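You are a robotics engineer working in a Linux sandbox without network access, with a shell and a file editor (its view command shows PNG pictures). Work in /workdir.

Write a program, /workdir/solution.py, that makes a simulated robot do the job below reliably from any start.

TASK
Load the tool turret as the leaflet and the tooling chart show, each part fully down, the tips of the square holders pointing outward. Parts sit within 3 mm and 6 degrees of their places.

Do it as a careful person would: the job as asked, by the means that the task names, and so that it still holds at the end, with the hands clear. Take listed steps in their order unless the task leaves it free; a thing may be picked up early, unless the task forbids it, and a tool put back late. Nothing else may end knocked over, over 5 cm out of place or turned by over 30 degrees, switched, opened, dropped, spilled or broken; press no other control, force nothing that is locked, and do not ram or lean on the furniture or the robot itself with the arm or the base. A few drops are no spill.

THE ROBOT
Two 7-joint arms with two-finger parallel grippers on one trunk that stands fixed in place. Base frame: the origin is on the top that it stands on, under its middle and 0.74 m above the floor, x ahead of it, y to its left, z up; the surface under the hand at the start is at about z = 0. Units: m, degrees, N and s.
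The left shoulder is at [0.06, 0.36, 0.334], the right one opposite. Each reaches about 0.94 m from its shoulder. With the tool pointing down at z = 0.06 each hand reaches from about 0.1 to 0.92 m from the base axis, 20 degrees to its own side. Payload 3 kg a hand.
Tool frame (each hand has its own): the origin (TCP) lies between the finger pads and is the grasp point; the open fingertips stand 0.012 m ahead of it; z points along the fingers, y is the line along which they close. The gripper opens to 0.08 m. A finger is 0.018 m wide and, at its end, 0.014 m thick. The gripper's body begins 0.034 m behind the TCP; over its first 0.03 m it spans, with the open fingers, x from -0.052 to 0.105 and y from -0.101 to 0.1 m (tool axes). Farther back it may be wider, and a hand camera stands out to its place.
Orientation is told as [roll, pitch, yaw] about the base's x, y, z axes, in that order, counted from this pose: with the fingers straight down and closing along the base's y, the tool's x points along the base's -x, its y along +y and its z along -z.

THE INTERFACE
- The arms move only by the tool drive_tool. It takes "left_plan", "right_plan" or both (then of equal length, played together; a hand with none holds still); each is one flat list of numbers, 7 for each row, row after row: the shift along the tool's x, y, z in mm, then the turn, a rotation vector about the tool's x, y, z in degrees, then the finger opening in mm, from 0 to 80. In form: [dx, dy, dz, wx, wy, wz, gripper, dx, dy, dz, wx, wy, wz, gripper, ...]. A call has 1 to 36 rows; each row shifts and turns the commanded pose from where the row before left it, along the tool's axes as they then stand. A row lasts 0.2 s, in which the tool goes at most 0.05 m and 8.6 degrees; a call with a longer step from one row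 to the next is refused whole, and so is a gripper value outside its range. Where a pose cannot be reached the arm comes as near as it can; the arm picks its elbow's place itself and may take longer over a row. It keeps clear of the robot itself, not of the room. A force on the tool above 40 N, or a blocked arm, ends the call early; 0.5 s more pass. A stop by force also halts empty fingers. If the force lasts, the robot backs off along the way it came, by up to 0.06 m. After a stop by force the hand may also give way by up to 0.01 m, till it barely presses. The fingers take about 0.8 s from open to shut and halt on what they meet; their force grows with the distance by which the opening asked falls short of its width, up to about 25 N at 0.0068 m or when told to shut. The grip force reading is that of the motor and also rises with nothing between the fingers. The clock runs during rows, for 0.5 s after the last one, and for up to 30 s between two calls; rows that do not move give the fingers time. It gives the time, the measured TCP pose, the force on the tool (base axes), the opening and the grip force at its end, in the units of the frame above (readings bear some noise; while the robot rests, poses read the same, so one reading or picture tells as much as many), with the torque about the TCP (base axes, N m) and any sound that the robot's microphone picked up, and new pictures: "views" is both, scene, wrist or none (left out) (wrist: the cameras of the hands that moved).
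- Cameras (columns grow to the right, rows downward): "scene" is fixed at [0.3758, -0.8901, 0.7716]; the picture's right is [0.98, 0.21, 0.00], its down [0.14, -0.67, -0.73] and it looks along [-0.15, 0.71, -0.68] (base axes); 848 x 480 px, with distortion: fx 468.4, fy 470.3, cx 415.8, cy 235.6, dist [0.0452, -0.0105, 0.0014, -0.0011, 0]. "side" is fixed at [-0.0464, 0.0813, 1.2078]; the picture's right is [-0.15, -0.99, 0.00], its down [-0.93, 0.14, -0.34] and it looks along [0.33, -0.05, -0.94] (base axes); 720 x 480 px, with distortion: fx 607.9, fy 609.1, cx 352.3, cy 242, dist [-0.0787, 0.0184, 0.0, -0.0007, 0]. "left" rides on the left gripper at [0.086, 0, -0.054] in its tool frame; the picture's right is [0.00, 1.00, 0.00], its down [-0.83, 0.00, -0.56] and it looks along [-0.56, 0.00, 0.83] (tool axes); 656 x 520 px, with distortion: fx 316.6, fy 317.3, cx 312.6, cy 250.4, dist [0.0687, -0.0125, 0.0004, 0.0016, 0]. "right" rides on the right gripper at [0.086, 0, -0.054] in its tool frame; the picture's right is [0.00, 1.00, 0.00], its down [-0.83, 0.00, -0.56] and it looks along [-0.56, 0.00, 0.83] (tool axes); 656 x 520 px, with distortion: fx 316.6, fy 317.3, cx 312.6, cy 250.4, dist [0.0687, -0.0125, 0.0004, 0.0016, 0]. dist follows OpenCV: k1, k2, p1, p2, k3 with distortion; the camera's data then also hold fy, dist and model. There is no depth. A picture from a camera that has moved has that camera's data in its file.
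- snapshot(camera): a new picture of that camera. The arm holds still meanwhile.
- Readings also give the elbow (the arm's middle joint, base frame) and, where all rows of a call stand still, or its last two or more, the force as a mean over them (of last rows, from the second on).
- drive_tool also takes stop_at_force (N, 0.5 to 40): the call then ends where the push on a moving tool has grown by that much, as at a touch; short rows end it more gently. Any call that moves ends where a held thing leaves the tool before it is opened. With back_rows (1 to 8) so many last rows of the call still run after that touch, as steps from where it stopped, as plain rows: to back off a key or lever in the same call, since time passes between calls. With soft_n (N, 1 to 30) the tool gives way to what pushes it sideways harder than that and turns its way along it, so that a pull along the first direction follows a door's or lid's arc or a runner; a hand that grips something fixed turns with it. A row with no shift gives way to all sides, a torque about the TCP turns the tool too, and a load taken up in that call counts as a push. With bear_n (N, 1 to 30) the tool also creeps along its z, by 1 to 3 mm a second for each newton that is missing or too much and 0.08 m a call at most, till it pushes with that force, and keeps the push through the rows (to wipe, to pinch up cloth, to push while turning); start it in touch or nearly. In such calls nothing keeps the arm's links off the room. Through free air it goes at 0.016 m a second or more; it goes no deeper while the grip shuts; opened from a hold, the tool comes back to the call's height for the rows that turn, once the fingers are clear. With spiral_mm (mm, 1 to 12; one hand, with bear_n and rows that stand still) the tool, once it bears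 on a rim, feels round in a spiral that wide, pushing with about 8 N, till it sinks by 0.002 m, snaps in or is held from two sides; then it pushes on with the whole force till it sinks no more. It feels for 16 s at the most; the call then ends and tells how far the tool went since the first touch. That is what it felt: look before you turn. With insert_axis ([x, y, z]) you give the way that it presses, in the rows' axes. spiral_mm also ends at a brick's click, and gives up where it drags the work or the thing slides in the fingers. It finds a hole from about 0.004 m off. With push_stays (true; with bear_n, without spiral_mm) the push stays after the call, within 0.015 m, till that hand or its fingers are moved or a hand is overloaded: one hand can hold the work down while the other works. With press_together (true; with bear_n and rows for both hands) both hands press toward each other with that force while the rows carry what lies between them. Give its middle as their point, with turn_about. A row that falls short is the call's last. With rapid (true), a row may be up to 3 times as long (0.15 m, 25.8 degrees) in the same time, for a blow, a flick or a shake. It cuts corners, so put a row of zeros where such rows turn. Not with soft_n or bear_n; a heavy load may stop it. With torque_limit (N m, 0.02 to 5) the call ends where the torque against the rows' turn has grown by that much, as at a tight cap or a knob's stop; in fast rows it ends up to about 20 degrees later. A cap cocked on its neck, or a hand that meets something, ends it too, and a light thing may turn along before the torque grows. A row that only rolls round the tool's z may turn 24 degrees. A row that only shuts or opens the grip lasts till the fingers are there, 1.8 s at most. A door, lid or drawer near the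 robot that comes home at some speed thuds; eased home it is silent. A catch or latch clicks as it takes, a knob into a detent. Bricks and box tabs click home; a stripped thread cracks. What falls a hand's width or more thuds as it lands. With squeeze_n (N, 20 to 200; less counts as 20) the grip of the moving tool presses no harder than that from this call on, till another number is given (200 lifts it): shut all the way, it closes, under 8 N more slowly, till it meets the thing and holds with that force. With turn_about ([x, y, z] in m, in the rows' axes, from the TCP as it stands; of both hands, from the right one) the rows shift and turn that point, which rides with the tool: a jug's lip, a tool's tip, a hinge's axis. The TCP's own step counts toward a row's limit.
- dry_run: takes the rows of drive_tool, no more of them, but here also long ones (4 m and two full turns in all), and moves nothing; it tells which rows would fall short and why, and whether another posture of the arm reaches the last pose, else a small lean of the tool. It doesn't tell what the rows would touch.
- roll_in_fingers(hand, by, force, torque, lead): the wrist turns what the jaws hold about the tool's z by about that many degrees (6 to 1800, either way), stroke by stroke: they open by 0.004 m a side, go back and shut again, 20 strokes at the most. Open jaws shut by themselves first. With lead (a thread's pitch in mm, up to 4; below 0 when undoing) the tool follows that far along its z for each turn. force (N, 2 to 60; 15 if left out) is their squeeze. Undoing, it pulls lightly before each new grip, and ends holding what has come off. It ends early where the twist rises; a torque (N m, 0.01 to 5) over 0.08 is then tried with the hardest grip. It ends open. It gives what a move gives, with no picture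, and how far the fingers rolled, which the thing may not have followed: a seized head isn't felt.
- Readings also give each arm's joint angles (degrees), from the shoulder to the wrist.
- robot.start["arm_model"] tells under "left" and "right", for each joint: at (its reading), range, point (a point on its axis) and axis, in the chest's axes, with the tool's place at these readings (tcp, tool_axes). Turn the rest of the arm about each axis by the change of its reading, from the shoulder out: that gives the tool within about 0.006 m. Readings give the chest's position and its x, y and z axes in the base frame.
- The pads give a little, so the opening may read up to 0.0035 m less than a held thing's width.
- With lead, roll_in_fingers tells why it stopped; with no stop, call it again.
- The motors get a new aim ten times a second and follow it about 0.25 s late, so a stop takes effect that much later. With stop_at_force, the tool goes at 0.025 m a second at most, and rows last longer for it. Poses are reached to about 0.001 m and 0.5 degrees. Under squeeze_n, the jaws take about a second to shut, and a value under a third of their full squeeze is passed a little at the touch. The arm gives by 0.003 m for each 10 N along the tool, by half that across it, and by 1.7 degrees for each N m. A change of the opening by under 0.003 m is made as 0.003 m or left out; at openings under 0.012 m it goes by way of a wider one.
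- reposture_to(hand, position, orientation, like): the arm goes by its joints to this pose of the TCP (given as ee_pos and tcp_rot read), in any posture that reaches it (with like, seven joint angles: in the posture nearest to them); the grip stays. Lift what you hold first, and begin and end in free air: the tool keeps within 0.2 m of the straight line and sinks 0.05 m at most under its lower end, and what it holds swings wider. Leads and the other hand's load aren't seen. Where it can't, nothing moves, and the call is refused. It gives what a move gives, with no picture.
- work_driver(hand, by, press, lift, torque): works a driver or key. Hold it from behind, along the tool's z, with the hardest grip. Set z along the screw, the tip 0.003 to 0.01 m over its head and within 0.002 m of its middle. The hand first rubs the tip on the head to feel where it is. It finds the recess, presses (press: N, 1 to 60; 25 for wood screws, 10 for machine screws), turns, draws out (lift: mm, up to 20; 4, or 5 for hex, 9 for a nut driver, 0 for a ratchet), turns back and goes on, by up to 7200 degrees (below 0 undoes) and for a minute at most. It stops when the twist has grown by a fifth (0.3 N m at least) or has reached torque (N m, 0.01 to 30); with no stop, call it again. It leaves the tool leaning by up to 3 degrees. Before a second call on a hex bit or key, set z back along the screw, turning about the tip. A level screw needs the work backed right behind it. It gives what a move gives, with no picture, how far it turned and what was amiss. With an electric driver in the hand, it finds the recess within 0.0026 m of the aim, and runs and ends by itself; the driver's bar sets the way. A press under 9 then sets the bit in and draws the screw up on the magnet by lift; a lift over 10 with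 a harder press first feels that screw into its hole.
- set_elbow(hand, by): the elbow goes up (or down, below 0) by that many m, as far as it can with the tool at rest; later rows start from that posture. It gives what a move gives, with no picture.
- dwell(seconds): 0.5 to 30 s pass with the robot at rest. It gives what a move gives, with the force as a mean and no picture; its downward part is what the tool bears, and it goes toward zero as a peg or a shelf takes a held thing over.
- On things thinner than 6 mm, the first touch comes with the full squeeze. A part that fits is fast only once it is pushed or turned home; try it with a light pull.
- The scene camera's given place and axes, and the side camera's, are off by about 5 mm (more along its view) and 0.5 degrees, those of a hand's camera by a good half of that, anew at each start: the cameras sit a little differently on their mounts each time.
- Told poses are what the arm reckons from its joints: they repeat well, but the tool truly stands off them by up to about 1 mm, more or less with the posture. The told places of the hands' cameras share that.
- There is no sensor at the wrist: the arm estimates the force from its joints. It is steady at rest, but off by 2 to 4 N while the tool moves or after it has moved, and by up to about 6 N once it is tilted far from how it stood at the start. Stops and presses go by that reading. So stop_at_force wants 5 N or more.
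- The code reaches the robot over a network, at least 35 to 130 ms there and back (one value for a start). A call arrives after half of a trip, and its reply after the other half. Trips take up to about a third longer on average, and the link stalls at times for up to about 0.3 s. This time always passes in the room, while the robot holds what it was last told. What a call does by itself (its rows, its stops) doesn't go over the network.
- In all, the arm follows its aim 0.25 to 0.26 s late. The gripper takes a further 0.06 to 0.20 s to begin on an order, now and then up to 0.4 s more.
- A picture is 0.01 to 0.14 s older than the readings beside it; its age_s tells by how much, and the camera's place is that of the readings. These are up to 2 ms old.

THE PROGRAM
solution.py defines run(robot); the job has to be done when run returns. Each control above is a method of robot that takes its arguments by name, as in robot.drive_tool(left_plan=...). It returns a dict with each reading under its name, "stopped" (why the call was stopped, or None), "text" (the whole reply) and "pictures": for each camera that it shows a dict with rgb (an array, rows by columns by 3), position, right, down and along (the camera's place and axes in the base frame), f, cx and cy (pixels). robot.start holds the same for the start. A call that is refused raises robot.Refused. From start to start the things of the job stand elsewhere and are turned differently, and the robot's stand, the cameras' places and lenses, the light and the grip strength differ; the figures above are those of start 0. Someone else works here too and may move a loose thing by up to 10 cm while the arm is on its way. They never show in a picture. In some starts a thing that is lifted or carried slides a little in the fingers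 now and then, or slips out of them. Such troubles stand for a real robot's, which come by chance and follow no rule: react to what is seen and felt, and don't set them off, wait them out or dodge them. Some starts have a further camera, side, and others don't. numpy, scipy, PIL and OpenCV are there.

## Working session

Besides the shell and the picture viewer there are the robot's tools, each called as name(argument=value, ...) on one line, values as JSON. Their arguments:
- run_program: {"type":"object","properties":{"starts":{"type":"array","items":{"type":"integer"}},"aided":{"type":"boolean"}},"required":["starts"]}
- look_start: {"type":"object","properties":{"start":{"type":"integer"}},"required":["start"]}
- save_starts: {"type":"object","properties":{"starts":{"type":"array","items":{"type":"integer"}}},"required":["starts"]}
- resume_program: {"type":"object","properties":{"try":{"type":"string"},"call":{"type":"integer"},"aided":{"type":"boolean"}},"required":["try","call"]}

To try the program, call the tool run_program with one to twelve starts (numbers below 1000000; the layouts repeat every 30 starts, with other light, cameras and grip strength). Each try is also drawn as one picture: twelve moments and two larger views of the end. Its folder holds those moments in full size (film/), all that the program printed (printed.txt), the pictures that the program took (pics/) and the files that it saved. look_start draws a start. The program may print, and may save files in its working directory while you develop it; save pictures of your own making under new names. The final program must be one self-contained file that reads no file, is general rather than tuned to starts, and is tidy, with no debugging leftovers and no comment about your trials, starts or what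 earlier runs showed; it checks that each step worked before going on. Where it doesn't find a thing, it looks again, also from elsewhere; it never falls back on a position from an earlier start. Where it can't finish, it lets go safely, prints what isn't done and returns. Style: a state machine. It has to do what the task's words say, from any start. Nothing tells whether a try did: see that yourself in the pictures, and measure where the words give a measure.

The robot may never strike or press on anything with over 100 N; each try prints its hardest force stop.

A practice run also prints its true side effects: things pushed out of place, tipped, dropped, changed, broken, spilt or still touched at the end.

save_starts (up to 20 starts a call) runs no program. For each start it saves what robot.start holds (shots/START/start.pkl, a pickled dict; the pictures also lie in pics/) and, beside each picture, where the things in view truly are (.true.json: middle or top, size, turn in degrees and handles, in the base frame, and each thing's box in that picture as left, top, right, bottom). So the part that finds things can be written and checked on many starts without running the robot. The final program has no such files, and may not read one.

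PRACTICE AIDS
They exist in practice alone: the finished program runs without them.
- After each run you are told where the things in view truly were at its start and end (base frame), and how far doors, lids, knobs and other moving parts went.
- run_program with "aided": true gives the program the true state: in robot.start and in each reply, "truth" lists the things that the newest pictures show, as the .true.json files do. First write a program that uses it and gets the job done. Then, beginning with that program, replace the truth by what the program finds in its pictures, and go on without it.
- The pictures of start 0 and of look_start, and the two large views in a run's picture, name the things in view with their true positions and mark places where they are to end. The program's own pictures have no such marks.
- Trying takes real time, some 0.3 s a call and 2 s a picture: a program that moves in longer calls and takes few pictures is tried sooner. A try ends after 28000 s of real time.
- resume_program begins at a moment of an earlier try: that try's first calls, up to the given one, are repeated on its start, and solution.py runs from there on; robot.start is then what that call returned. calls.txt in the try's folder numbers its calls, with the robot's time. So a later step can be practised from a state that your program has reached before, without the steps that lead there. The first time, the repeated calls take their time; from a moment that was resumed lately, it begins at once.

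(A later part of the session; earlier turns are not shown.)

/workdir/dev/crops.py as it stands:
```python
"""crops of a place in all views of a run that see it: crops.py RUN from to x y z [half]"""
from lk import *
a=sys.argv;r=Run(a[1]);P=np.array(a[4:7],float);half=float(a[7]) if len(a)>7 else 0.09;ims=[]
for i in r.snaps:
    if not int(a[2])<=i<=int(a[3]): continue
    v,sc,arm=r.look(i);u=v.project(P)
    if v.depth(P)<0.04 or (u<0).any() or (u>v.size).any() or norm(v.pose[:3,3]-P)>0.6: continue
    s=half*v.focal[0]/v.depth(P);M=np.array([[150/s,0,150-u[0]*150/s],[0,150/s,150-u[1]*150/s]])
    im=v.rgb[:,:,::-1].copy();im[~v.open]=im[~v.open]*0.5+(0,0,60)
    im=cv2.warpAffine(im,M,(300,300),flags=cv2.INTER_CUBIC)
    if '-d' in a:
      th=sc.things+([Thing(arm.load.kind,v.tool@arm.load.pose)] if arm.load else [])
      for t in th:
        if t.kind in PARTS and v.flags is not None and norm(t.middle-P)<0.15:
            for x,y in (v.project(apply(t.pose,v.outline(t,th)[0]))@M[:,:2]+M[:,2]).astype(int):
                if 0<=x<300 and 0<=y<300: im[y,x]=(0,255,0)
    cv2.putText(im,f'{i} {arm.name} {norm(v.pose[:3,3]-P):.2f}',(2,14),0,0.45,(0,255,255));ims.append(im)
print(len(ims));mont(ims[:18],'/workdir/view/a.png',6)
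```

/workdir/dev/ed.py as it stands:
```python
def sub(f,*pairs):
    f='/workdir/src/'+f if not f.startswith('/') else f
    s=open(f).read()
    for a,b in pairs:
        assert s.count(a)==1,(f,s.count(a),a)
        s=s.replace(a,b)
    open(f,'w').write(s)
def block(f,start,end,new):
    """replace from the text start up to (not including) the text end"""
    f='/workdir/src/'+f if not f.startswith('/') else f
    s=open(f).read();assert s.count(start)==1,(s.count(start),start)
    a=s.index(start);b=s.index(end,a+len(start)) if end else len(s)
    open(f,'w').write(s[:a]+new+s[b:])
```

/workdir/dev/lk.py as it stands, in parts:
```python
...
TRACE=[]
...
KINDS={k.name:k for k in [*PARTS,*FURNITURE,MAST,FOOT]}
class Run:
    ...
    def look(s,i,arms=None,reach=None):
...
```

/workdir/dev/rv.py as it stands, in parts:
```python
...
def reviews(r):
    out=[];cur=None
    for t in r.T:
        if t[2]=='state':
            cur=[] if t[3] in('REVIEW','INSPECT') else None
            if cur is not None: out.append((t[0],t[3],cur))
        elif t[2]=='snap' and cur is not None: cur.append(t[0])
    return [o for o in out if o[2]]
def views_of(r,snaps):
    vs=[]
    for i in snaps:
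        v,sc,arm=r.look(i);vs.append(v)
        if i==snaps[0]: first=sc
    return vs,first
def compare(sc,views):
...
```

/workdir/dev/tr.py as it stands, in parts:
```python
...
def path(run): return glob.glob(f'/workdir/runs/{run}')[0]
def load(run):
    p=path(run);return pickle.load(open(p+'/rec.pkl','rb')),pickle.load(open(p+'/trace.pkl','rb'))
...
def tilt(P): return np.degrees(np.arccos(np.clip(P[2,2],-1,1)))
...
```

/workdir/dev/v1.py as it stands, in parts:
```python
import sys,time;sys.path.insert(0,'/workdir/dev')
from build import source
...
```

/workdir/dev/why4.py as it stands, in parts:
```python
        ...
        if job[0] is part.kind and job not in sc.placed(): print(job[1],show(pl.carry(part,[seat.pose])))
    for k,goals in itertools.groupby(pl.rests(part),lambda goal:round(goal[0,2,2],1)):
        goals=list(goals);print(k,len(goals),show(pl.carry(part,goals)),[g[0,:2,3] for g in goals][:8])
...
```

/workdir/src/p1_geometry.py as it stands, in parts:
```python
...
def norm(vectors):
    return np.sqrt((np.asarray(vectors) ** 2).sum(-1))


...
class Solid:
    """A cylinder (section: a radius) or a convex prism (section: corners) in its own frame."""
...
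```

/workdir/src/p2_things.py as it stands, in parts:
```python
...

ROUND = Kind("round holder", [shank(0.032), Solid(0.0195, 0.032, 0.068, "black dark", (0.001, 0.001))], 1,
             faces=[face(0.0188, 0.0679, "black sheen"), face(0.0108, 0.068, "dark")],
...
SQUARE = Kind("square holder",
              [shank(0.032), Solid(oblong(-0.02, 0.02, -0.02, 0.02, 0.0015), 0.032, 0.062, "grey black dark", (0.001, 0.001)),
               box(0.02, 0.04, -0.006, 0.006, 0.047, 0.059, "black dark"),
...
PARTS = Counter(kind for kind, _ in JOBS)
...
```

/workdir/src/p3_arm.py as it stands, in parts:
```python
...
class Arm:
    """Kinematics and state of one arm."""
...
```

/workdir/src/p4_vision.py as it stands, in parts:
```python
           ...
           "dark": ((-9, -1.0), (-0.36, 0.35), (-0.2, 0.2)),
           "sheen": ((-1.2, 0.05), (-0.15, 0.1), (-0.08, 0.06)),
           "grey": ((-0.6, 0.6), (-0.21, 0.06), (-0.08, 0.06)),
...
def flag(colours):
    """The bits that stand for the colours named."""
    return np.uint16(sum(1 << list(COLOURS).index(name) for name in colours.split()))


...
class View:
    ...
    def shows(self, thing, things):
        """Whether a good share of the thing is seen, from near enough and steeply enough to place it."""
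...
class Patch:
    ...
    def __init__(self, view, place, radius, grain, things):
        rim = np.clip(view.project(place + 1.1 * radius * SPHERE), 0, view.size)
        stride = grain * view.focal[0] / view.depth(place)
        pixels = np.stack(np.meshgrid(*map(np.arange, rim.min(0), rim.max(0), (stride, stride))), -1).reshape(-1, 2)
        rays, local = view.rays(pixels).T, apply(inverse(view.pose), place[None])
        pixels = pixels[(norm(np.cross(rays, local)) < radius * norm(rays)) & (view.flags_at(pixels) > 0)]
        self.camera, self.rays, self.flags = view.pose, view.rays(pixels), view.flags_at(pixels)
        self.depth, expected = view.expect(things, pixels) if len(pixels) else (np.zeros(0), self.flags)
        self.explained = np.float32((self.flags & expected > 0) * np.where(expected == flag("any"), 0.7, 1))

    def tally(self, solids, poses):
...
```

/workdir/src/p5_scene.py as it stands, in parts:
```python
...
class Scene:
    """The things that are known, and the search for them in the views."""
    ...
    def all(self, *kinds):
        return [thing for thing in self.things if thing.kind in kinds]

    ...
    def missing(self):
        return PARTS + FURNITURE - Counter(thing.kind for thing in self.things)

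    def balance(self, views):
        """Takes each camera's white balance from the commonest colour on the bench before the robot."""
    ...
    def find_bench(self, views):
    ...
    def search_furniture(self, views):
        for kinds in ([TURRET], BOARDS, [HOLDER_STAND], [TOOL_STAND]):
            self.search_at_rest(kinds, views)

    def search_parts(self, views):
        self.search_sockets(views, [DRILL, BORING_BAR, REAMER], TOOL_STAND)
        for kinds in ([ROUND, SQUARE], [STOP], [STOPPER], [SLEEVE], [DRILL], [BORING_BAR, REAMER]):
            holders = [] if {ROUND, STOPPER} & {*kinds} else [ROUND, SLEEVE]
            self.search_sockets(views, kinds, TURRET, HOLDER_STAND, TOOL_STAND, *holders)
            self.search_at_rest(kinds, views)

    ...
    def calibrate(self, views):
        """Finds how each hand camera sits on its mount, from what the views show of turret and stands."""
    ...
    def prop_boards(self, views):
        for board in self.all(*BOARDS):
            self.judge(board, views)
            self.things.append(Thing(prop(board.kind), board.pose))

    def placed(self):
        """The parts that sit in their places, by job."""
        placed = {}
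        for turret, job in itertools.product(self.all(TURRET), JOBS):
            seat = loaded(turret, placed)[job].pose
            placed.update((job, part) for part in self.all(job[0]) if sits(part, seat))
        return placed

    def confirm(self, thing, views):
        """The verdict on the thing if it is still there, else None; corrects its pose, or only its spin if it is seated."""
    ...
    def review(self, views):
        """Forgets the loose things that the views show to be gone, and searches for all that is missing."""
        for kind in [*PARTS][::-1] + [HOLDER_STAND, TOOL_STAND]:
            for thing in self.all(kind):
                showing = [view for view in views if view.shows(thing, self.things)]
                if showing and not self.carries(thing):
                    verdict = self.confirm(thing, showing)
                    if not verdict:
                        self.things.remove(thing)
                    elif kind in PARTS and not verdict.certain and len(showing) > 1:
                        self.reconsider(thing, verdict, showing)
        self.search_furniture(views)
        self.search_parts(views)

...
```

```bash
cd /workdir/dev; export OMP_NUM_THREADS=1 OPENBLAS_NUM_THREADS=1; cat > /tmp/e3.py <<'E'
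import sys;sys.path.insert(0,'/workdir/dev')
from ed import *
sub('p5_scene.py',
('''                    verdict = self.confirm(thing, showing)
                    if not verdict:
                        self.things.remove(thing)
                    elif kind in PARTS and not verdict.certain and len(showing) > 1:
''','''                    before, verdict = thing.pose, self.confirm(thing, showing)
                    if not verdict:
                        self.things.remove(thing)
                    elif len(showing) == 1:
                        thing.pose = before
                    elif kind in PARTS and not verdict.certain:
'''))
E
python /tmp/e3.py; sed -i 's/pl.rests(part),/pl.rests(part,ways_to_let_go(part.kind)),/' why4.py; python crops.py 022_start143 0 64 0.003 -0.185 0.04 0.08; cat v1.py all.sh
```

```text
7
import sys,time;sys.path.insert(0,'/workdir/dev')
from build import source
from data import *
from mont import mont
VERB=False
LOG=[]
def trace(*a):
    a=[(x.kind.name,x.middle,round(float(x.axis[2]),2)) if isinstance(x,Thing) else np.array(x)*(1e4,1,1,1) if isinstance(x,Verdict) else x for x in a];LOG.append(a)
    if VERB: print(*a)
exec(compile(source(),'sol','exec'))
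np.set_printoptions(precision=3,suppress=True,linewidth=190)
NM={'round tool holder':ROUND,'square tool holder':SQUARE,'blanking stopper':STOPPER,'reducing sleeve':SLEEVE,'stock stop':STOP,'holder stand':HOLDER_STAND,'twist drill':DRILL,'reamer':REAMER,'boring bar':BORING_BAR,'leaflet':LEAFLET,'tooling chart':CHART,'tool stand':TOOL_STAND}
def views_of(run):
    st,V,T=load(run);arms=[Arm(h,st) for h in('left','right')];out=[]
    for h,p,rd,_ in V:
        for a in arms: a.read(rd)
        i=int(h=='right');out.append(View(arms[i],arms[1-i],p,np.inf))
    return arms,out,T
def draw(view,things,z=1):
    im=cv2.resize(view.rgb[:,:,::-1],None,fx=z,fy=z,interpolation=cv2.INTER_CUBIC);im=np.ascontiguousarray(im);im[cv2.resize(view.open*1,None,fx=z,fy=z,interpolation=0)==0]//=2
    for t in things:
        p,n,c=view.outline(t,things)
        for u,v in ((view.project(apply(t.pose,p))+0.5)*z).astype(int): im[v,u]=(0,255,0) if t.kind in PARTS else (255,0,255)
    return im
def compare(sc,T,show=False):
    bad=[];E=[]
    for t in T:
        k=NM.get(t['name'])
        if not k: continue
        c=np.array(t['centre']);L=sc.all(k)
        if not L: bad.append(('missing',k.name,c));continue
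        def mid(th): return th.middle if k in BOARDS else apply(th.pose,((k.vertices.min(0)+k.vertices.max(0))/2)[None])[0]
        th=min(L,key=lambda th:norm(mid(th)-c));e=(mid(th)-c)*1000;tilt=np.degrees(np.arccos(np.clip(th.axis[2],-1,1)))
        yaw=np.degrees(np.arctan2(th.pose[1,0],th.pose[0,0]));dy=0
        if k is SQUARE and t['tilt']<3: dy=(yaw-t['yaw']+180)%360-180
        if k in FURNITURE: m={HOLDER_STAND:90,TOOL_STAND:180}.get(k,360);dy=(yaw-t['yaw']-90+m/2)%m-m/2
        if k in PARTS: E.append(norm(e))
        if show or norm(e)>(2.5 if k not in(LEAFLET,CHART) else 6) or abs(tilt-t['tilt'])>4 or abs(dy)>3: bad.append((k.name,c,'err',np.round(e,1),'tilt',round(tilt),t['tilt'],'dyaw',round(dy,1)))
    print('median err %.1f'%np.median(E),{k.name:n for k,n in sc.missing().items()})
    for b in bad: print('    ',*b)
def survey(run):
    t0=time.time();arms,V,T=views_of(run);sc=Scene(arms);sc.balance(V);t1=time.time();sc.find_bench(V)
    sc.search_furniture(V);sc.calibrate(V);sc.prop_boards(V);t2=time.time();sc.search_parts(V);t3=time.time()
    print(run,'t %.1f %.1f %.1f'%(t1-t0,t2-t1,t3-t2),'turret',*[(t.pose[:2,3],round(float(np.degrees(np.arctan2(t.pose[1,0],t.pose[0,0]))),1)) for t in sc.all(TURRET)],end=' ')
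    return sc,V,T
if __name__=='__main__':
    VERB=len(sys.argv)==2
    for run in sys.argv[1:] or SURV:
        sc,V,T=survey(run);compare(sc,T)
        pickle.dump(([(t.kind.name,t.pose) for t in sc.things],sc.bench.kind.vertices,T,list(LOG)),open(f'/workdir/dev/scenes/{int(run.split("start")[1])%30}.pkl','wb'))
        LOG.clear()
        if VERB: mont([draw(V[i],sc.things) for i in (1,2,3,10,11,12)],'/workdir/view/a.png',3)
#!/bin/bash
# run a script over all surveys on two processes
cd /workdir/dev; export OMP_NUM_THREADS=1 OPENBLAS_NUM_THREADS=1
R=($(python -c "from data import SURV;print(*SURV)")); n=$(( ${#R[@]} / 2 ))
python $1 ${R[@]:0:$n} > /tmp/a.txt 2>&1 & python $1 ${R[@]:$n} > /tmp/b.txt 2>&1; wait; cat /tmp/a.txt /tmp/b.txt
```

View /workdir/view/a.png

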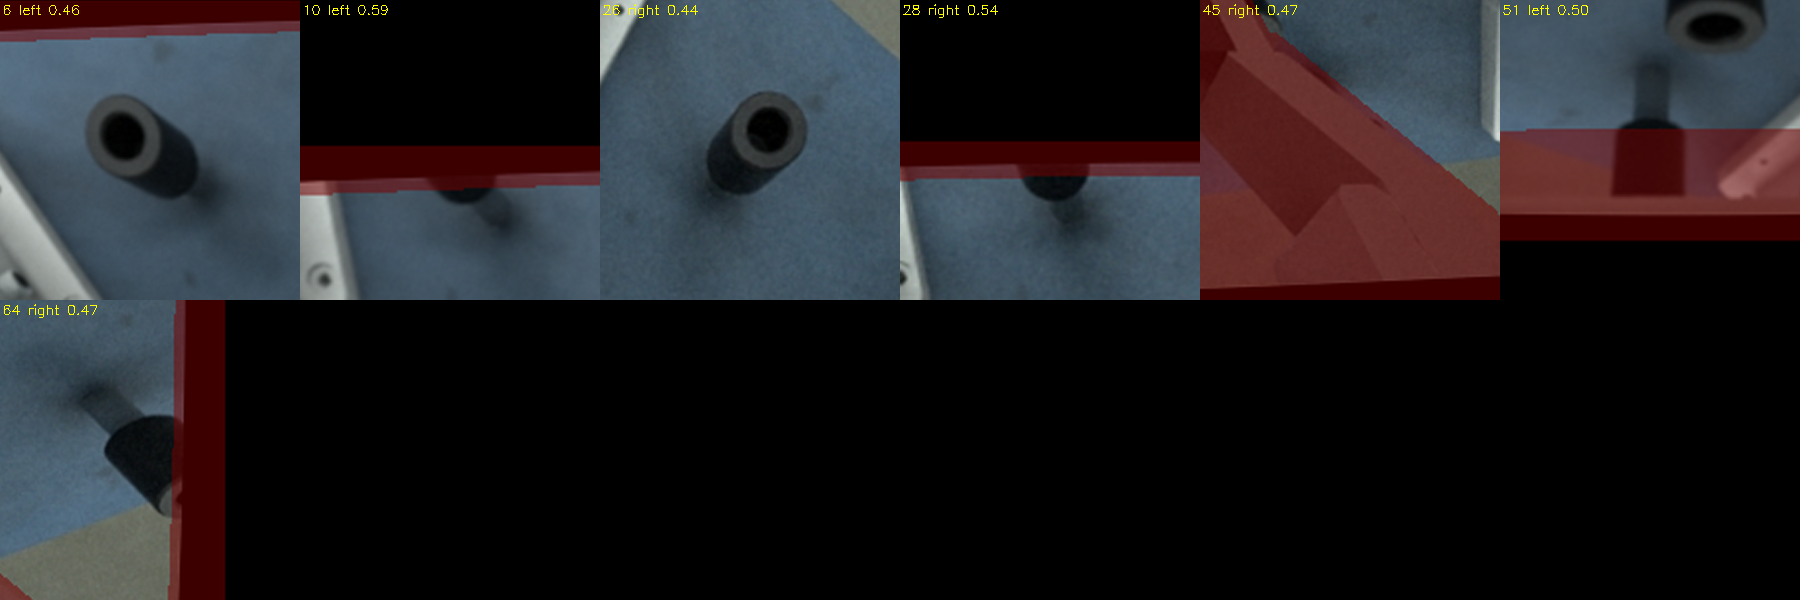

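```bash
cd /workdir/dev; export OMP_NUM_THREADS=1 OPENBLAS_NUM_THREADS=1; cat > v2.py <<'E'
"""replay the survey of recorded runs: v2.py RUN... [-v]"""
from rv import *
def survey(r):
    snaps=[];n=0
    for t in r.T:
        if t[2]=='state' and t[3]!='SURVEY': break
        if t[2]=='snap' and t[3]['white'] is None: snaps.append(t[0])
    arms=[Arm(h,r.L[0][2]) for h in('left','right')]
    V=[r.look(i,arms)[0] for i in snaps];sc=Scene(arms);sc.balance(V);sc.find_bench(V)
    sc.search_furniture(V);sc.calibrate(V);sc.prop_boards(V);TRACE.clear();sc.search_parts(V)
    return sc,V
if __name__=='__main__':
    for run in [x for x in sys.argv[1:] if x[0]!='-']:
        r=Run(run);t=time.time();sc,V=survey(r)
        weak=min([(round(x[2].support,2),x[1].kind.name) for x in TRACE if x[0]=='lead' and any(norm(x[1].middle-p.middle)<0.004 and x[1].kind is p.kind for p in sc.all(*PARTS))],default=None)
        false=max([(round(x[2].edges,2),round(x[2].support,2),round(x[2].match,2),x[1].kind.name) for x in TRACE if x[0]=='lead' and x[2].support>0.2 and x[2].match>0.55 and all(norm(x[1].middle-p.middle)>0.05 for p in sc.all(*PARTS))],default=None)
        print(run,len(V),f'{time.time()-t:.0f}s',{k.name:n for k,n in sc.missing().items()},compare(sc,V),'weakest',weak,'false',false,flush=True)
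        if '-v' in sys.argv:
            for x in TRACE:
                if x[0] in('lead','settle','socket'): print('    ',x[0],x[1].kind.name,np.round(x[1].middle*1000),f'{TRM.tilt(x[1].pose):.0f}',*[np.array(y[1:]) for y in x[2:] if isinstance(y,Verdict)])
E
python v2.py 022_start143 -v | sed 's/np.float64//g' | head -60
```

```text
022_start143 16 59s {'round holder': 1} ['MISSED round holder [0.003, -0.185, 0.034] tilt 0'] weakest ((0.43), 'round holder') false ((0.28), (0.32), (0.97), 'square holder')
     socket twist drill [326. 419.  62.] 0 [0.24 0.71 0.67]
     socket boring bar [381. 420.  50.] 0 [0.66 0.87 0.49]
     socket reamer [ 269. -389.   49.] 0 [0.45 0.81 0.65]
     socket reamer [326. 419.  49.] 0 [0.28 0.77 0.51]
     socket square holder [228. -63.  56.] 0 [-0.54  0.42  0.09]
     socket square holder [229.  60.  56.] 0 [-0.55  0.45  0.07]
     lead round holder [366. 172.  34.] 0 [0.62 0.8  0.71]
     lead round holder [356. 174.  20.] 90 [0.34 0.79 0.17]
     lead round holder [371. 180.  34.] 180 [0.47 0.72 0.33]
     lead square holder [362. 188.  20.] 90 [0.27 0.75 0.19]
     lead square holder [364. 165.  20.] 90 [0.33 0.77 0.18]
     lead square holder [381. 163.  20.] 90 [0.25 0.74 0.16]
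     lead square holder [382. 190.  32.] 180 [0.25 0.69 0.19]
     lead round holder [276. 528.  34.] 0 [0.46 0.75 0.75]
     lead round holder [ 159. -108.   34.] 0 [0.43 0.68 0.65]
     lead round holder [ 153. -115.   34.] 180 [0.22 0.55 0.27]
     lead square holder [153. -97.  20.] 90 [0.21 0.7  0.2 ]
     lead round holder [  -7. -210.   20.] 90 [0.15 0.64 0.17]
     lead round holder [ -13. -185.   34.] 180 [0.19 0.58 0.24]
     lead square holder [ -16. -174.   20.] 90 [0.21 0.7  0.21]
     lead square holder [ -14. -175.   20.] 90 [0.19 0.7  0.18]
     lead round holder [ 392. -281.   34.] 180 [0.25 0.47 0.13]
     lead square holder [ 388. -271.   32.] 0 [0.68 0.82 0.7 ]
     lead square holder [ 402. -272.   20.] 90 [0.34 0.73 0.17]
     lead square holder [ 377. -277.   20.] 90 [0.35 0.75 0.15]
     lead round holder [86. 92. 34.] 180 [0.33 0.52 0.18]
     lead square holder [97. 90. 32.] 0 [0.66 0.8  0.67]
     lead square holder [94. 85. 20.] 90 [0.46 0.78 0.15]
     lead square holder [99. 84. 20.] 90 [0.38 0.73 0.13]
     lead square holder [ 86. 104.  20.] 90 [0.42 0.74 0.14]
     lead square holder [88. 96. 32.] 180 [0.46 0.71 0.2 ]
     lead round holder [ -14. -185.   34.] 180 [0.19 0.58 0.24]
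     lead square holder [ -15. -175.   20.] 90 [0.2  0.71 0.18]
     lead square holder [ -14. -175.   20.] 90 [0.22 0.69 0.19]
     lead square holder [ -14. -175.   20.] 90 [0.19 0.7  0.18]
     lead square holder [ -16. -190.   32.] 180 [0.17 0.6  0.14]
     lead round holder [464.  42.  20.] 90 [0.31 0.98 0.24]
     lead square holder [451.  60.  20.] 90 [0.19 0.92 0.08]
     lead square holder [455.  87.  20.] 90 [0.26 0.94 0.27]
     lead square holder [459.  59.  20.] 90 [0.32 0.97 0.28]
     lead square holder [ 656. -148.   32.] 0 [0. 0. 0.]
     lead square holder [ 637. -168.   20.] 90 [0.08 0.91 0.13]
     lead square holder [ 621. -166.   20.] 90 [0.   0.9  0.11]
     lead square holder [ 599. -169.   20.] 90 [0.15 0.92 0.11]
     lead square holder [ 631. -149.   32.] 180 [0. 0. 0.]
     settle round holder [366. 172.  34.] 0 [0.62 0.8  0.71] [0.66 0.82 0.74]
     settle round holder [276. 528.  34.] 0 [0.46 0.75 0.75] [0.46 0.75 0.75]
     settle round holder [ 159. -108.   34.] 0 [0.43 0.68 0.65] [0.42 0.68 0.66]
     settle square holder [ 388. -271.   32.] 0 [0.66 0.83 0.66] [0.66 0.83 0.67]
     settle square holder [97. 90. 32.] 0 [0.55 0.77 0.67] [0.55 0.76 0.68]
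     lead stock stop [ 323. -489.   34.] 0 [0.82 0.96 0.61]
     settle stock stop [ 323. -489.   34.] 0 [0.82 0.95 0.61] [0.79 0.93 0.64]
     lead red stopper [293. 192.  23.] 19 [0.95 0.95 0.57]
     lead red stopper [294. 195.  16.] 70 [0.89 0.9  0.42]
     lead red stopper [295. 197.  17.] 90 [0.92 0.92 0.41]
     lead red stopper [293. 193.  22.] 180 [0.95 0.95 0.56]
     lead red stopper [ 153. -469.   22.] 0 [0.91 0.92 0.82]
     lead red stopper [ 149. -466.   16.] 70 [0.64 0.76 0.35]
     lead red stopper [ 151. -464.   17.] 90 [0.57 0.72 0.27]
```

```bash
cd /workdir/dev; export OMP_NUM_THREADS=1 OPENBLAS_NUM_THREADS=1; cat > /tmp/e4.py <<'E'
import sys;sys.path.insert(0,'/workdir/dev')
from ed import *
sub('p4_vision.py',
('''           "sheen":''','''           "navy": ((-9, -0.8), (-0.56, -0.2), (-0.15, 0.15)),
           "sheen":'''),
('''        self.explained = np.float32((self.flags & expected > 0) * np.where(expected == flag("any"), 0.7, 1))
''','''        shadow = (expected == flag("bench")) & (self.flags & flag("navy") > 0)
        self.explained = np.float32((self.flags & expected > 0) * np.select([expected == flag("any"), shadow], [0.7, 0.5], 1))
'''))
sub('p2_things.py',('''Solid(0.0195, 0.032, 0.068, "black dark",''','''Solid(0.0195, 0.032, 0.068, "black dark navy",'''),
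('''0.032, 0.062, "grey black dark",''','''0.032, 0.062, "grey black dark navy",'''))
E
python /tmp/e4.py; (python v2.py 022_start142 022_start123 022_start124 022_start128 022_start146 016_start13 016_start22 016_start23 | sed 's/np.float64//g' > /tmp/r1.log 2>&1 &) ; python v2.py 022_start143 016_start3 016_start4 016_start8 018_start100 018_start101 018_start102 018_start104 | sed 's/np.float64//g'; sleep 15; cat /tmp/r1.log
```

```text
022_start143 16 63s {} [] weakest ((0.56), 'round holder') false ((0.29), (0.39), (0.89), 'square holder')
016_start3 16 53s {} [] weakest ((0.47), 'round holder') false ((0.3), (0.3), (0.97), 'square holder')
016_start4 16 61s {} [] weakest ((0.51), 'round holder') false ((0.26), (0.33), (0.99), 'round holder')
016_start8 16 59s {} [] weakest ((0.61), 'round holder') false ((0.33), (0.3), (0.98), 'square holder')
018_start100 16 59s {} [] weakest ((0.61), 'round holder') false ((0.32), (0.29), (0.97), 'square holder')
018_start101 16 62s {} [] weakest ((0.66), 'round holder') false ((0.49), (0.63), (0.66), 'square holder')
018_start102 16 61s {} [] weakest ((0.43), 'round holder') false ((0.5), (0.31), (0.96), 'square holder')
018_start104 16 76s {} [] weakest ((0.49), 'round holder') false ((0.24), (0.31), (0.99), 'round holder')
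022_start142 16 60s {} [] weakest ((0.39), 'round holder') false ((0.34), (0.29), (0.97), 'square holder')
022_start123 16 55s {} [] weakest ((0.54), 'round holder') false None
022_start124 16 61s {} [] weakest ((0.49), 'round holder') false ((0.34), (0.3), (0.98), 'square holder')
022_start128 16 53s {} [] weakest ((0.66), 'round holder') false ((0.39), (0.26), (0.95), 'square holder')
022_start146 16 59s {} [] weakest ((0.6), 'round holder') false ((0.32), (0.29), (0.97), 'square holder')
016_start13 16 63s {} [] weakest ((0.49), 'round holder') false ((0.48), (0.73), (0.81), 'square holder')
016_start22 16 61s {} [] weakest ((0.37), 'round holder') false None
016_start23 16 65s {} [] weakest ((0.59), 'round holder') false ((0.34), (0.3), (0.96), 'stock stop')
```

```bash
cd /workdir/dev; export OMP_NUM_THREADS=1 OPENBLAS_NUM_THREADS=1; cat > ld.py <<'E'
"""verdicts of true and false leads in local reviews, with all loose parts forgotten: ld.py out RUN..."""
from rv import *
names={v:k for k,v in TRM.TN.items()};out=[];t0=time.time()
for run in sys.argv[2:]:
    r=Run(run);R=reviews(r)
    for call,name,snaps in R[::max(1,len(R)//3)][:3]:
        views,sc=views_of(r,snaps[:3]);keep=set(sc.placed().values())
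        T={(t['name'],tuple(np.round(t['centre'],2))):t for v in views for t in v.truth if KINDS.get(names.get(t['name'],t['name'])) in PARTS}.values()
        sc.things[:]=[t for t in sc.things if t.kind not in PARTS or t in keep]
        TRACE.clear();sc.search_parts(views)
        for p in sc.all(*PARTS):
            if p in keep: continue
            V=[x for x in TRACE if x[0] in('lead','socket') and x[1] is p]
            d=[(norm(TRM.mid((p.kind.name,p.pose))-t['centre']),t) for t in T if names.get(t['name'],t['name'])==p.kind.name]
            e,t=min(d,key=lambda x:x[0],default=(9,None))
            n=sum(v.shows(p,sc.things) for v in views)
            out.append((run,call,p.kind.name,V[0][0],np.array(V[0][2][1:]),e,t and t['tilt'],TRM.tilt(p.pose),p.middle,n))
            if e>0.005: print(*[np.round(x,3) if isinstance(x,float) else x for x in out[-1]],flush=True)
        pickle.dump(out,open(sys.argv[1],'wb'))
        if time.time()-t0>500: sys.exit()
E
(python ld.py /tmp/l1.pkl 022_start142 022_start146 016_start4 016_start8 016_start13 016_start3 022_start123 > /tmp/r1.log 2>&1 &) ; python ld.py /tmp/l2.pkl 018_start100 018_start101 018_start102 018_start104 022_start143 022_start124 022_start128; sleep 10; cat /tmp/r1.log
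```

```text
018_start100 68 square holder lead [0.79 0.92 0.45] 0.239 0 90.0 [ 0.4  -0.3   0.02] 0
018_start100 68 round holder lead [0.71 0.78 0.41] 0.102 0 0.0 [ 0.43 -0.48  0.03] 0
018_start100 68 round holder lead [0.27 0.9  0.39] 0.172 0 0.0 [ 0.37 -0.43  0.03] 0
018_start101 87 reamer lead [0.93 0.96 0.73] 0.477 0 90.0 [ 0.71 -0.35  0.01] 0
018_start101 339 boring bar lead [0.54 0.76 0.29] 0.651 0 82.123 [ 0.69 -0.37  0.02] 0
018_start102 71 square holder lead [0.43 0.87 0.37] 0.018 90 180.0 [-0.02 -0.11  0.03] 1
018_start104 66 round holder lead [0.74 0.9  0.55] 0.036 0 90.0 [0.13 0.02 0.02] 0
018_start104 66 square holder lead [0.26 0.92 0.39] 0.086 0 90.0 [ 0.09 -0.22  0.02] 0
018_start104 66 sleeve lead [0.78 0.78 0.41] 0.027 0 81.0 [ 0.35 -0.15  0.01] 0
018_start104 66 reamer lead [0.62 0.96 0.39] 0.156 0 90.0 [ 0.14 -0.33  0.01] 0
018_start104 425 round holder lead [0.26 0.92 0.33] 0.29 0 90.0 [0.27 0.16 0.02] 0
018_start104 425 boring bar socket [-0.15  0.83  0.33] 0.51 0 0.0 [0.23 0.06 0.06] 0
018_start104 425 reamer lead [0.73 0.86 0.33] 0.911 0 0.0 [0.52 0.48 0.04] 1
018_start104 816 boring bar lead [0.48 0.89 0.28] 0.279 0 90.0 [0.44 0.21 0.01] 3
018_start104 816 reamer lead [0.56 1.   0.71] 0.542 0 90.0 [0.46 0.11 0.01] 3
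022_start143 55 square holder lead [0.55 0.91 0.64] 0.017 0 0.0 [ 0.39 -0.27  0.03] 0
022_start143 55 twist drill lead [0.85 0.9  0.62] 0.114 0 90.0 [0.31 0.52 0.01] 0
022_start143 373 round holder lead [0.63 0.94 0.5 ] 0.046 0 90.0 [-0.03 -0.16  0.02] 0
022_start143 373 round holder lead [0.68 0.88 0.6 ] 0.056 0 180.0 [ 0.12 -0.06  0.03] 0
022_start143 373 boring bar lead [0.25 0.94 0.45] 0.409 0 0.0 [0.44 0.02 0.05] 0
022_start142 85 round holder lead [0.96 0.96 0.37] 0.124 0 180.0 [0.46 0.13 0.03] 0
022_start142 85 round holder lead [0.45 0.64 0.3 ] 0.038 0 180.0 [0.41 0.03 0.03] 0
022_start142 85 boring bar lead [0.42 0.95 0.33] 0.788 0 90.0 [ 0.28 -0.45  0.01] 1
022_start146 63 round holder lead [0.67 0.96 0.59] 0.033 90 90.0 [ 0.25 -0.34  0.02] 1
022_start146 63 stock stop lead [0.63 0.92 0.32] 0.089 0 83.0 [ 0.15 -0.66  0.01] 0
022_start146 63 twist drill lead [0.49 0.8  0.35] 0.655 0 90.0 [ 0.37 -0.42  0.01] 0
022_start146 63 boring bar lead [0.45 0.92 0.62] 1.011 0 90.0 [ 0.6  -0.79  0.01] 0
022_start146 63 reamer lead [0.57 0.79 0.3 ] 0.169 0 90.0 [ 0.38 -0.44  0.01] 0
022_start146 271 reamer lead [0.33 0.99 0.42] 0.94 0 90.0 [-0.07  0.24  0.01] 0
022_start146 318 round holder lead [0.68 0.93 0.59] 0.033 90 90.0 [ 0.22 -0.34  0.02] 0
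022_start146 318 reamer lead [0.83 0.91 0.4 ] 0.247 0 0.0 [ 0.24 -0.38  0.05] 0
016_start4 60 round holder lead [0.62 0.95 0.49] 0.048 0 180.0 [0.19 0.09 0.03] 0
016_start4 60 round holder lead [0.6  0.94 0.6 ] 0.005 0 0.55 [0.56 0.28 0.03] 0
016_start4 60 reamer lead [0.4  0.97 0.6 ] 0.702 0 90.0 [0.67 0.21 0.01] 0
016_start4 275 reamer lead [0.33 0.99 0.49] 0.561 0 90.0 [0.54 0.12 0.01] 0
016_start8 199 boring bar lead [0.31 0.95 0.47] 0.846 0 90.0 [ 0.55 -0.42  0.01] 0
016_start8 234 reamer lead [0.96 0.96 0.74] 0.406 0 90.0 [ 0.71 -0.23  0.01] 0
016_start13 134 round holder lead [0.77 0.93 0.43] 0.057 0 180.0 [ 0.1  -0.65  0.03] 0
016_start13 134 square holder lead [0.79 0.84 0.65] 0.058 90 0.0 [ 0.16 -0.51  0.03] 0
016_start13 134 round holder lead [0.46 0.63 0.55] 0.119 0 90.0 [ 0.05 -0.68  0.02] 0
016_start13 134 round holder lead [0.38 0.66 0.33] 0.111 0 0.0 [ 0.05 -0.67  0.03] 0
016_start3 61 square holder lead [0.66 0.93 0.44] 0.319 0 90.0 [0.05 0.13 0.02] 0
016_start3 61 sleeve lead [0.72 0.73 0.7 ] 0.007 0 0.0 [ 0.41 -0.26  0.02] 0
016_start3 61 reamer lead [0.84 0.85 0.54] 0.239 0 90.0 [ 0.38 -0.28  0.01] 0
```

```bash
cd /workdir/dev; export OMP_NUM_THREADS=1 OPENBLAS_NUM_THREADS=1; pgrep -fa "ld.py"; cat > ld2.py <<'E'
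import pickle,numpy as np
np.set_printoptions(precision=2,suppress=True,linewidth=190)
D=pickle.load(open('/tmp/l1.pkl','rb'))+pickle.load(open('/tmp/l2.pkl','rb'))
from collections import Counter
print(Counter((min(d[9],2),'true' if d[5]<0.005 else 'near' if d[5]<0.06 else 'false') for d in D))
for d in sorted([d for d in D if d[5]<0.005 and d[3]=='lead'],key=lambda d:d[4][0]+d[4][2])[:14]: print(d[:5],d[6],d[9])
for d in D:
    if d[5]>0.005 and d[9]>0: print('F',d[:6],d[8],d[9])
E
python ld2.py; grep -n "def shows" -A12 ../src/p4_vision.py
```

```text
Counter({(np.int64(2), 'true'): 69, (np.int64(0), 'true'): 45, (0, 'false'): 26, (np.int64(1), 'true'): 23, (0, 'near'): 12, (np.int64(1), 'false'): 2, (np.int64(1), 'near'): 2, (2, 'false'): 2})
('016_start4', 275, 'round holder', 'lead', array([0.39, 0.89, 0.64])) 0 0
('016_start8', 199, 'stock stop', 'lead', array([0.28, 0.9 , 0.78])) 0 0
('022_start143', 55, 'square holder', 'lead', array([0.46, 0.75, 0.62])) 0 1
('016_start4', 192, 'square holder', 'lead', array([0.54, 0.79, 0.58])) 180 0
('018_start104', 66, 'round holder', 'lead', array([0.61, 0.76, 0.53])) 0 0
('018_start104', 66, 'round holder', 'lead', array([0.51, 0.94, 0.65])) 0 1
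('018_start102', 399, 'stock stop', 'lead', array([0.52, 0.96, 0.64])) 0 1
('016_start4', 275, 'square holder', 'lead', array([0.71, 0.86, 0.5 ])) 180 3
('022_start142', 99, 'round holder', 'lead', array([0.62, 0.8 , 0.61])) 0 2
('016_start4', 60, 'square holder', 'lead', array([0.76, 0.88, 0.49])) 180 3
('018_start102', 399, 'round holder', 'lead', array([0.68, 0.88, 0.6 ])) 180 2
('018_start104', 425, 'square holder', 'lead', array([0.76, 0.87, 0.53])) 90 3
('018_start100', 68, 'round holder', 'lead', array([0.68, 0.91, 0.62])) 0 2
('018_start102', 71, 'sleeve', 'lead', array([0.77, 0.77, 0.53])) 0 0
F ('022_start142', 85, 'boring bar', 'lead', array([0.42, 0.95, 0.33]), np.float64(0.7879097844934722)) [ 0.28 -0.45  0.01] 1
F ('022_start146', 63, 'round holder', 'lead', array([0.67, 0.96, 0.59]), np.float64(0.032645867447729335)) [ 0.25 -0.34  0.02] 1
F ('018_start102', 71, 'square holder', 'lead', array([0.43, 0.87, 0.37]), np.float64(0.01751130693295645)) [-0.02 -0.11  0.03] 1
F ('018_start104', 425, 'reamer', 'lead', array([0.73, 0.86, 0.33]), np.float64(0.9112937765871189)) [0.52 0.48 0.04] 1
F ('018_start104', 816, 'boring bar', 'lead', array([0.48, 0.89, 0.28]), np.float64(0.2789760721105304)) [0.44 0.21 0.01] 3
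F ('018_start104', 816, 'reamer', 'lead', array([0.56, 1.  , 0.71]), np.float64(0.5424354465116816)) [0.46 0.11 0.01] 3
129:    def shows(self, thing, things):
130-        """Whether a good share of the thing is seen, from near enough and steeply enough to place it."""
131-        sight = self.pose[:3, 3] - thing.middle
132-        if sight @ sight > 0.65 * sight[2]:
133-            return False
134-        corners = thing.kind.vertices
135-        points = apply(thing.pose, corners[corners[:, 2] > 0.4 * thing.kind.length])
136-        pixels, depths = self.project(points), self.depth(points)
137-        hiding = self.expect([other for other in things if other is not thing], pixels)[0]
138-        return ((self.flags_at(pixels) > 0) & (depths > 0.03) & (hiding > depths - 0.003)).mean() > 0.4
139-
140-    def roughness(self, rod, low, high, things):
141-        """How far the rod's shading between two heights departs from a plain one's; nan where it is hidden."""
```

```bash
cd /workdir/dev; export OMP_NUM_THREADS=1 OPENBLAS_NUM_THREADS=1; python crops.py 018_start104 816 835 0.46 0.13 0.01 0.12 -d
```

```text
4
```

View /workdir/view/a.png

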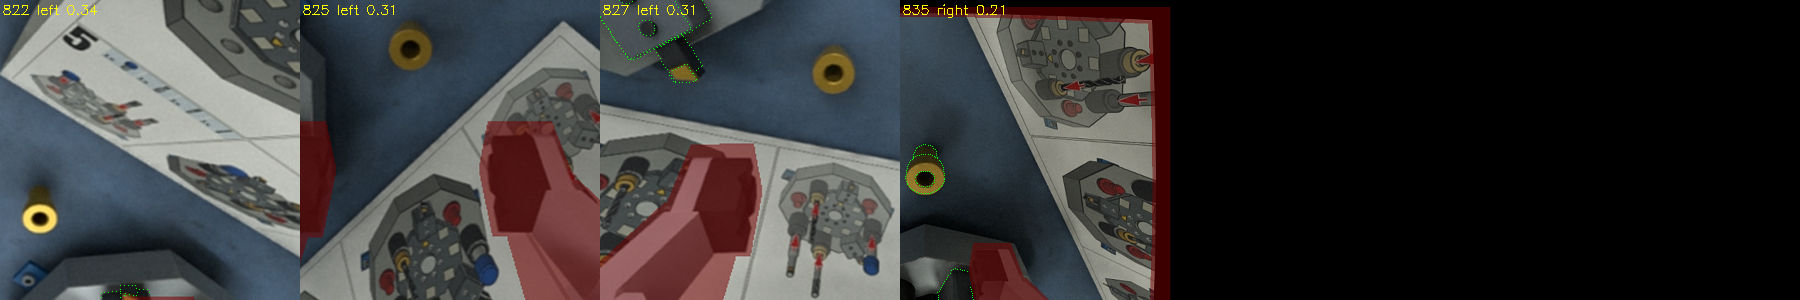

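```bash
cd /workdir/dev; export OMP_NUM_THREADS=1 OPENBLAS_NUM_THREADS=1; cat >> ld2.py <<'E'
print()
for d in sorted([d for d in D if d[5]<0.005 and d[3]=='socket'],key=lambda d:d[4][2])[:12]: print(d[:5],d[6],d[9])
E
python ld2.py | tail -13; python - <<'E'
import pickle,glob,numpy as np
R=[]
for f in glob.glob('/workdir/dev/scenes/*.pkl'):
    th,b,T,LOG=pickle.load(open(f,'rb'))
    for n,P in th:
        c=[l for l in LOG if l[0] in('lead','socket') and l[1][0]==n and np.linalg.norm(l[1][1][:2]-P[:2,3])<0.05]
        if c and n not in('turret','leaflet','tooling chart','holder stand','tool stand'):
            l=max(c,key=lambda l:l[2][3]);R.append((round(l[2][3],2),l[0],n,f[-6:],l[2][1:].round(2)))
for r in sorted(R,key=lambda r:r[0])[:25]: print(r)
print(len(R))
E
```

```text
('022_start142', 99, 'boring bar', 'socket', array([0.45, 0.91, 0.31])) 0 0
('018_start102', 71, 'reamer', 'socket', array([0.57, 0.97, 0.33])) 0 0
('018_start104', 816, 'twist drill', 'socket', array([0.02, 0.82, 0.34])) 0 0
('022_start146', 318, 'boring bar', 'socket', array([0.74, 0.9 , 0.46])) 0 2
('018_start101', 664, 'boring bar', 'socket', array([0.55, 0.81, 0.47])) 0 2
('016_start4', 275, 'boring bar', 'socket', array([0.63, 0.83, 0.48])) 0 2
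('016_start4', 192, 'boring bar', 'socket', array([0.64, 0.85, 0.49])) 0 1
('016_start4', 60, 'boring bar', 'socket', array([0.35, 0.75, 0.51])) 0 2
('016_start13', 134, 'reamer', 'socket', array([0.51, 0.8 , 0.53])) 0 2
('022_start146', 271, 'boring bar', 'socket', array([0.7 , 0.89, 0.53])) 0 3
('022_start143', 603, 'boring bar', 'socket', array([0.76, 0.91, 0.55])) 0 1
('018_start104', 66, 'boring bar', 'socket', array([0.68, 0.9 , 0.55])) 0 3
(np.float64(0.36), 'socket', 'boring bar', '18.pkl', array([0.48, 0.78, 0.36]))
(np.float64(0.43), 'socket', 'boring bar', '/2.pkl', array([0.38, 0.74, 0.43]))
(np.float64(0.45), 'socket', 'reamer', '26.pkl', array([0.4 , 0.76, 0.45]))
(np.float64(0.45), 'socket', 'boring bar', '13.pkl', array([0.58, 0.83, 0.45]))
(np.float64(0.45), 'socket', 'boring bar', '/4.pkl', array([0.54, 0.82, 0.45]))
(np.float64(0.45), 'socket', 'boring bar', '19.pkl', array([0.56, 0.85, 0.45]))
(np.float64(0.46), 'socket', 'boring bar', '10.pkl', array([0.71, 0.89, 0.46]))
(np.float64(0.46), 'socket', 'boring bar', '17.pkl', array([0.49, 0.8 , 0.46]))
(np.float64(0.47), 'socket', 'boring bar', '/6.pkl', array([0.58, 0.82, 0.47]))
(np.float64(0.48), 'socket', 'boring bar', '11.pkl', array([0.62, 0.85, 0.48]))
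(np.float64(0.48), 'lead', 'stock stop', '/4.pkl', array([0.84, 0.94, 0.48]))
(np.float64(0.48), 'socket', 'boring bar', '22.pkl', array([0.58, 0.86, 0.48]))
(np.float64(0.49), 'socket', 'boring bar', '24.pkl', array([0.56, 0.85, 0.49]))
(np.float64(0.49), 'socket', 'boring bar', '25.pkl', array([0.62, 0.87, 0.49]))
(np.float64(0.5), 'socket', 'boring bar', '27.pkl', array([0.53, 0.86, 0.5 ]))
(np.float64(0.5), 'socket', 'boring bar', '16.pkl', array([0.61, 0.86, 0.5 ]))
(np.float64(0.51), 'socket', 'boring bar', '28.pkl', array([0.63, 0.86, 0.51]))
(np.float64(0.51), 'socket', 'boring bar', '/3.pkl', array([0.6 , 0.88, 0.51]))
(np.float64(0.52), 'socket', 'boring bar', '12.pkl', array([0.66, 0.87, 0.52]))
(np.float64(0.52), 'socket', 'boring bar', '/9.pkl', array([0.66, 0.86, 0.52]))
(np.float64(0.52), 'socket', 'boring bar', '/5.pkl', array([0.57, 0.88, 0.52]))
(np.float64(0.52), 'socket', 'boring bar', '29.pkl', array([0.62, 0.88, 0.52]))
(np.float64(0.53), 'socket', 'boring bar', '23.pkl', array([0.73, 0.91, 0.53]))
(np.float64(0.53), 'lead', 'stock stop', '23.pkl', array([0.79, 0.94, 0.53]))
(np.float64(0.53), 'lead', 'stock stop', '11.pkl', array([0.75, 0.93, 0.53]))
420
```

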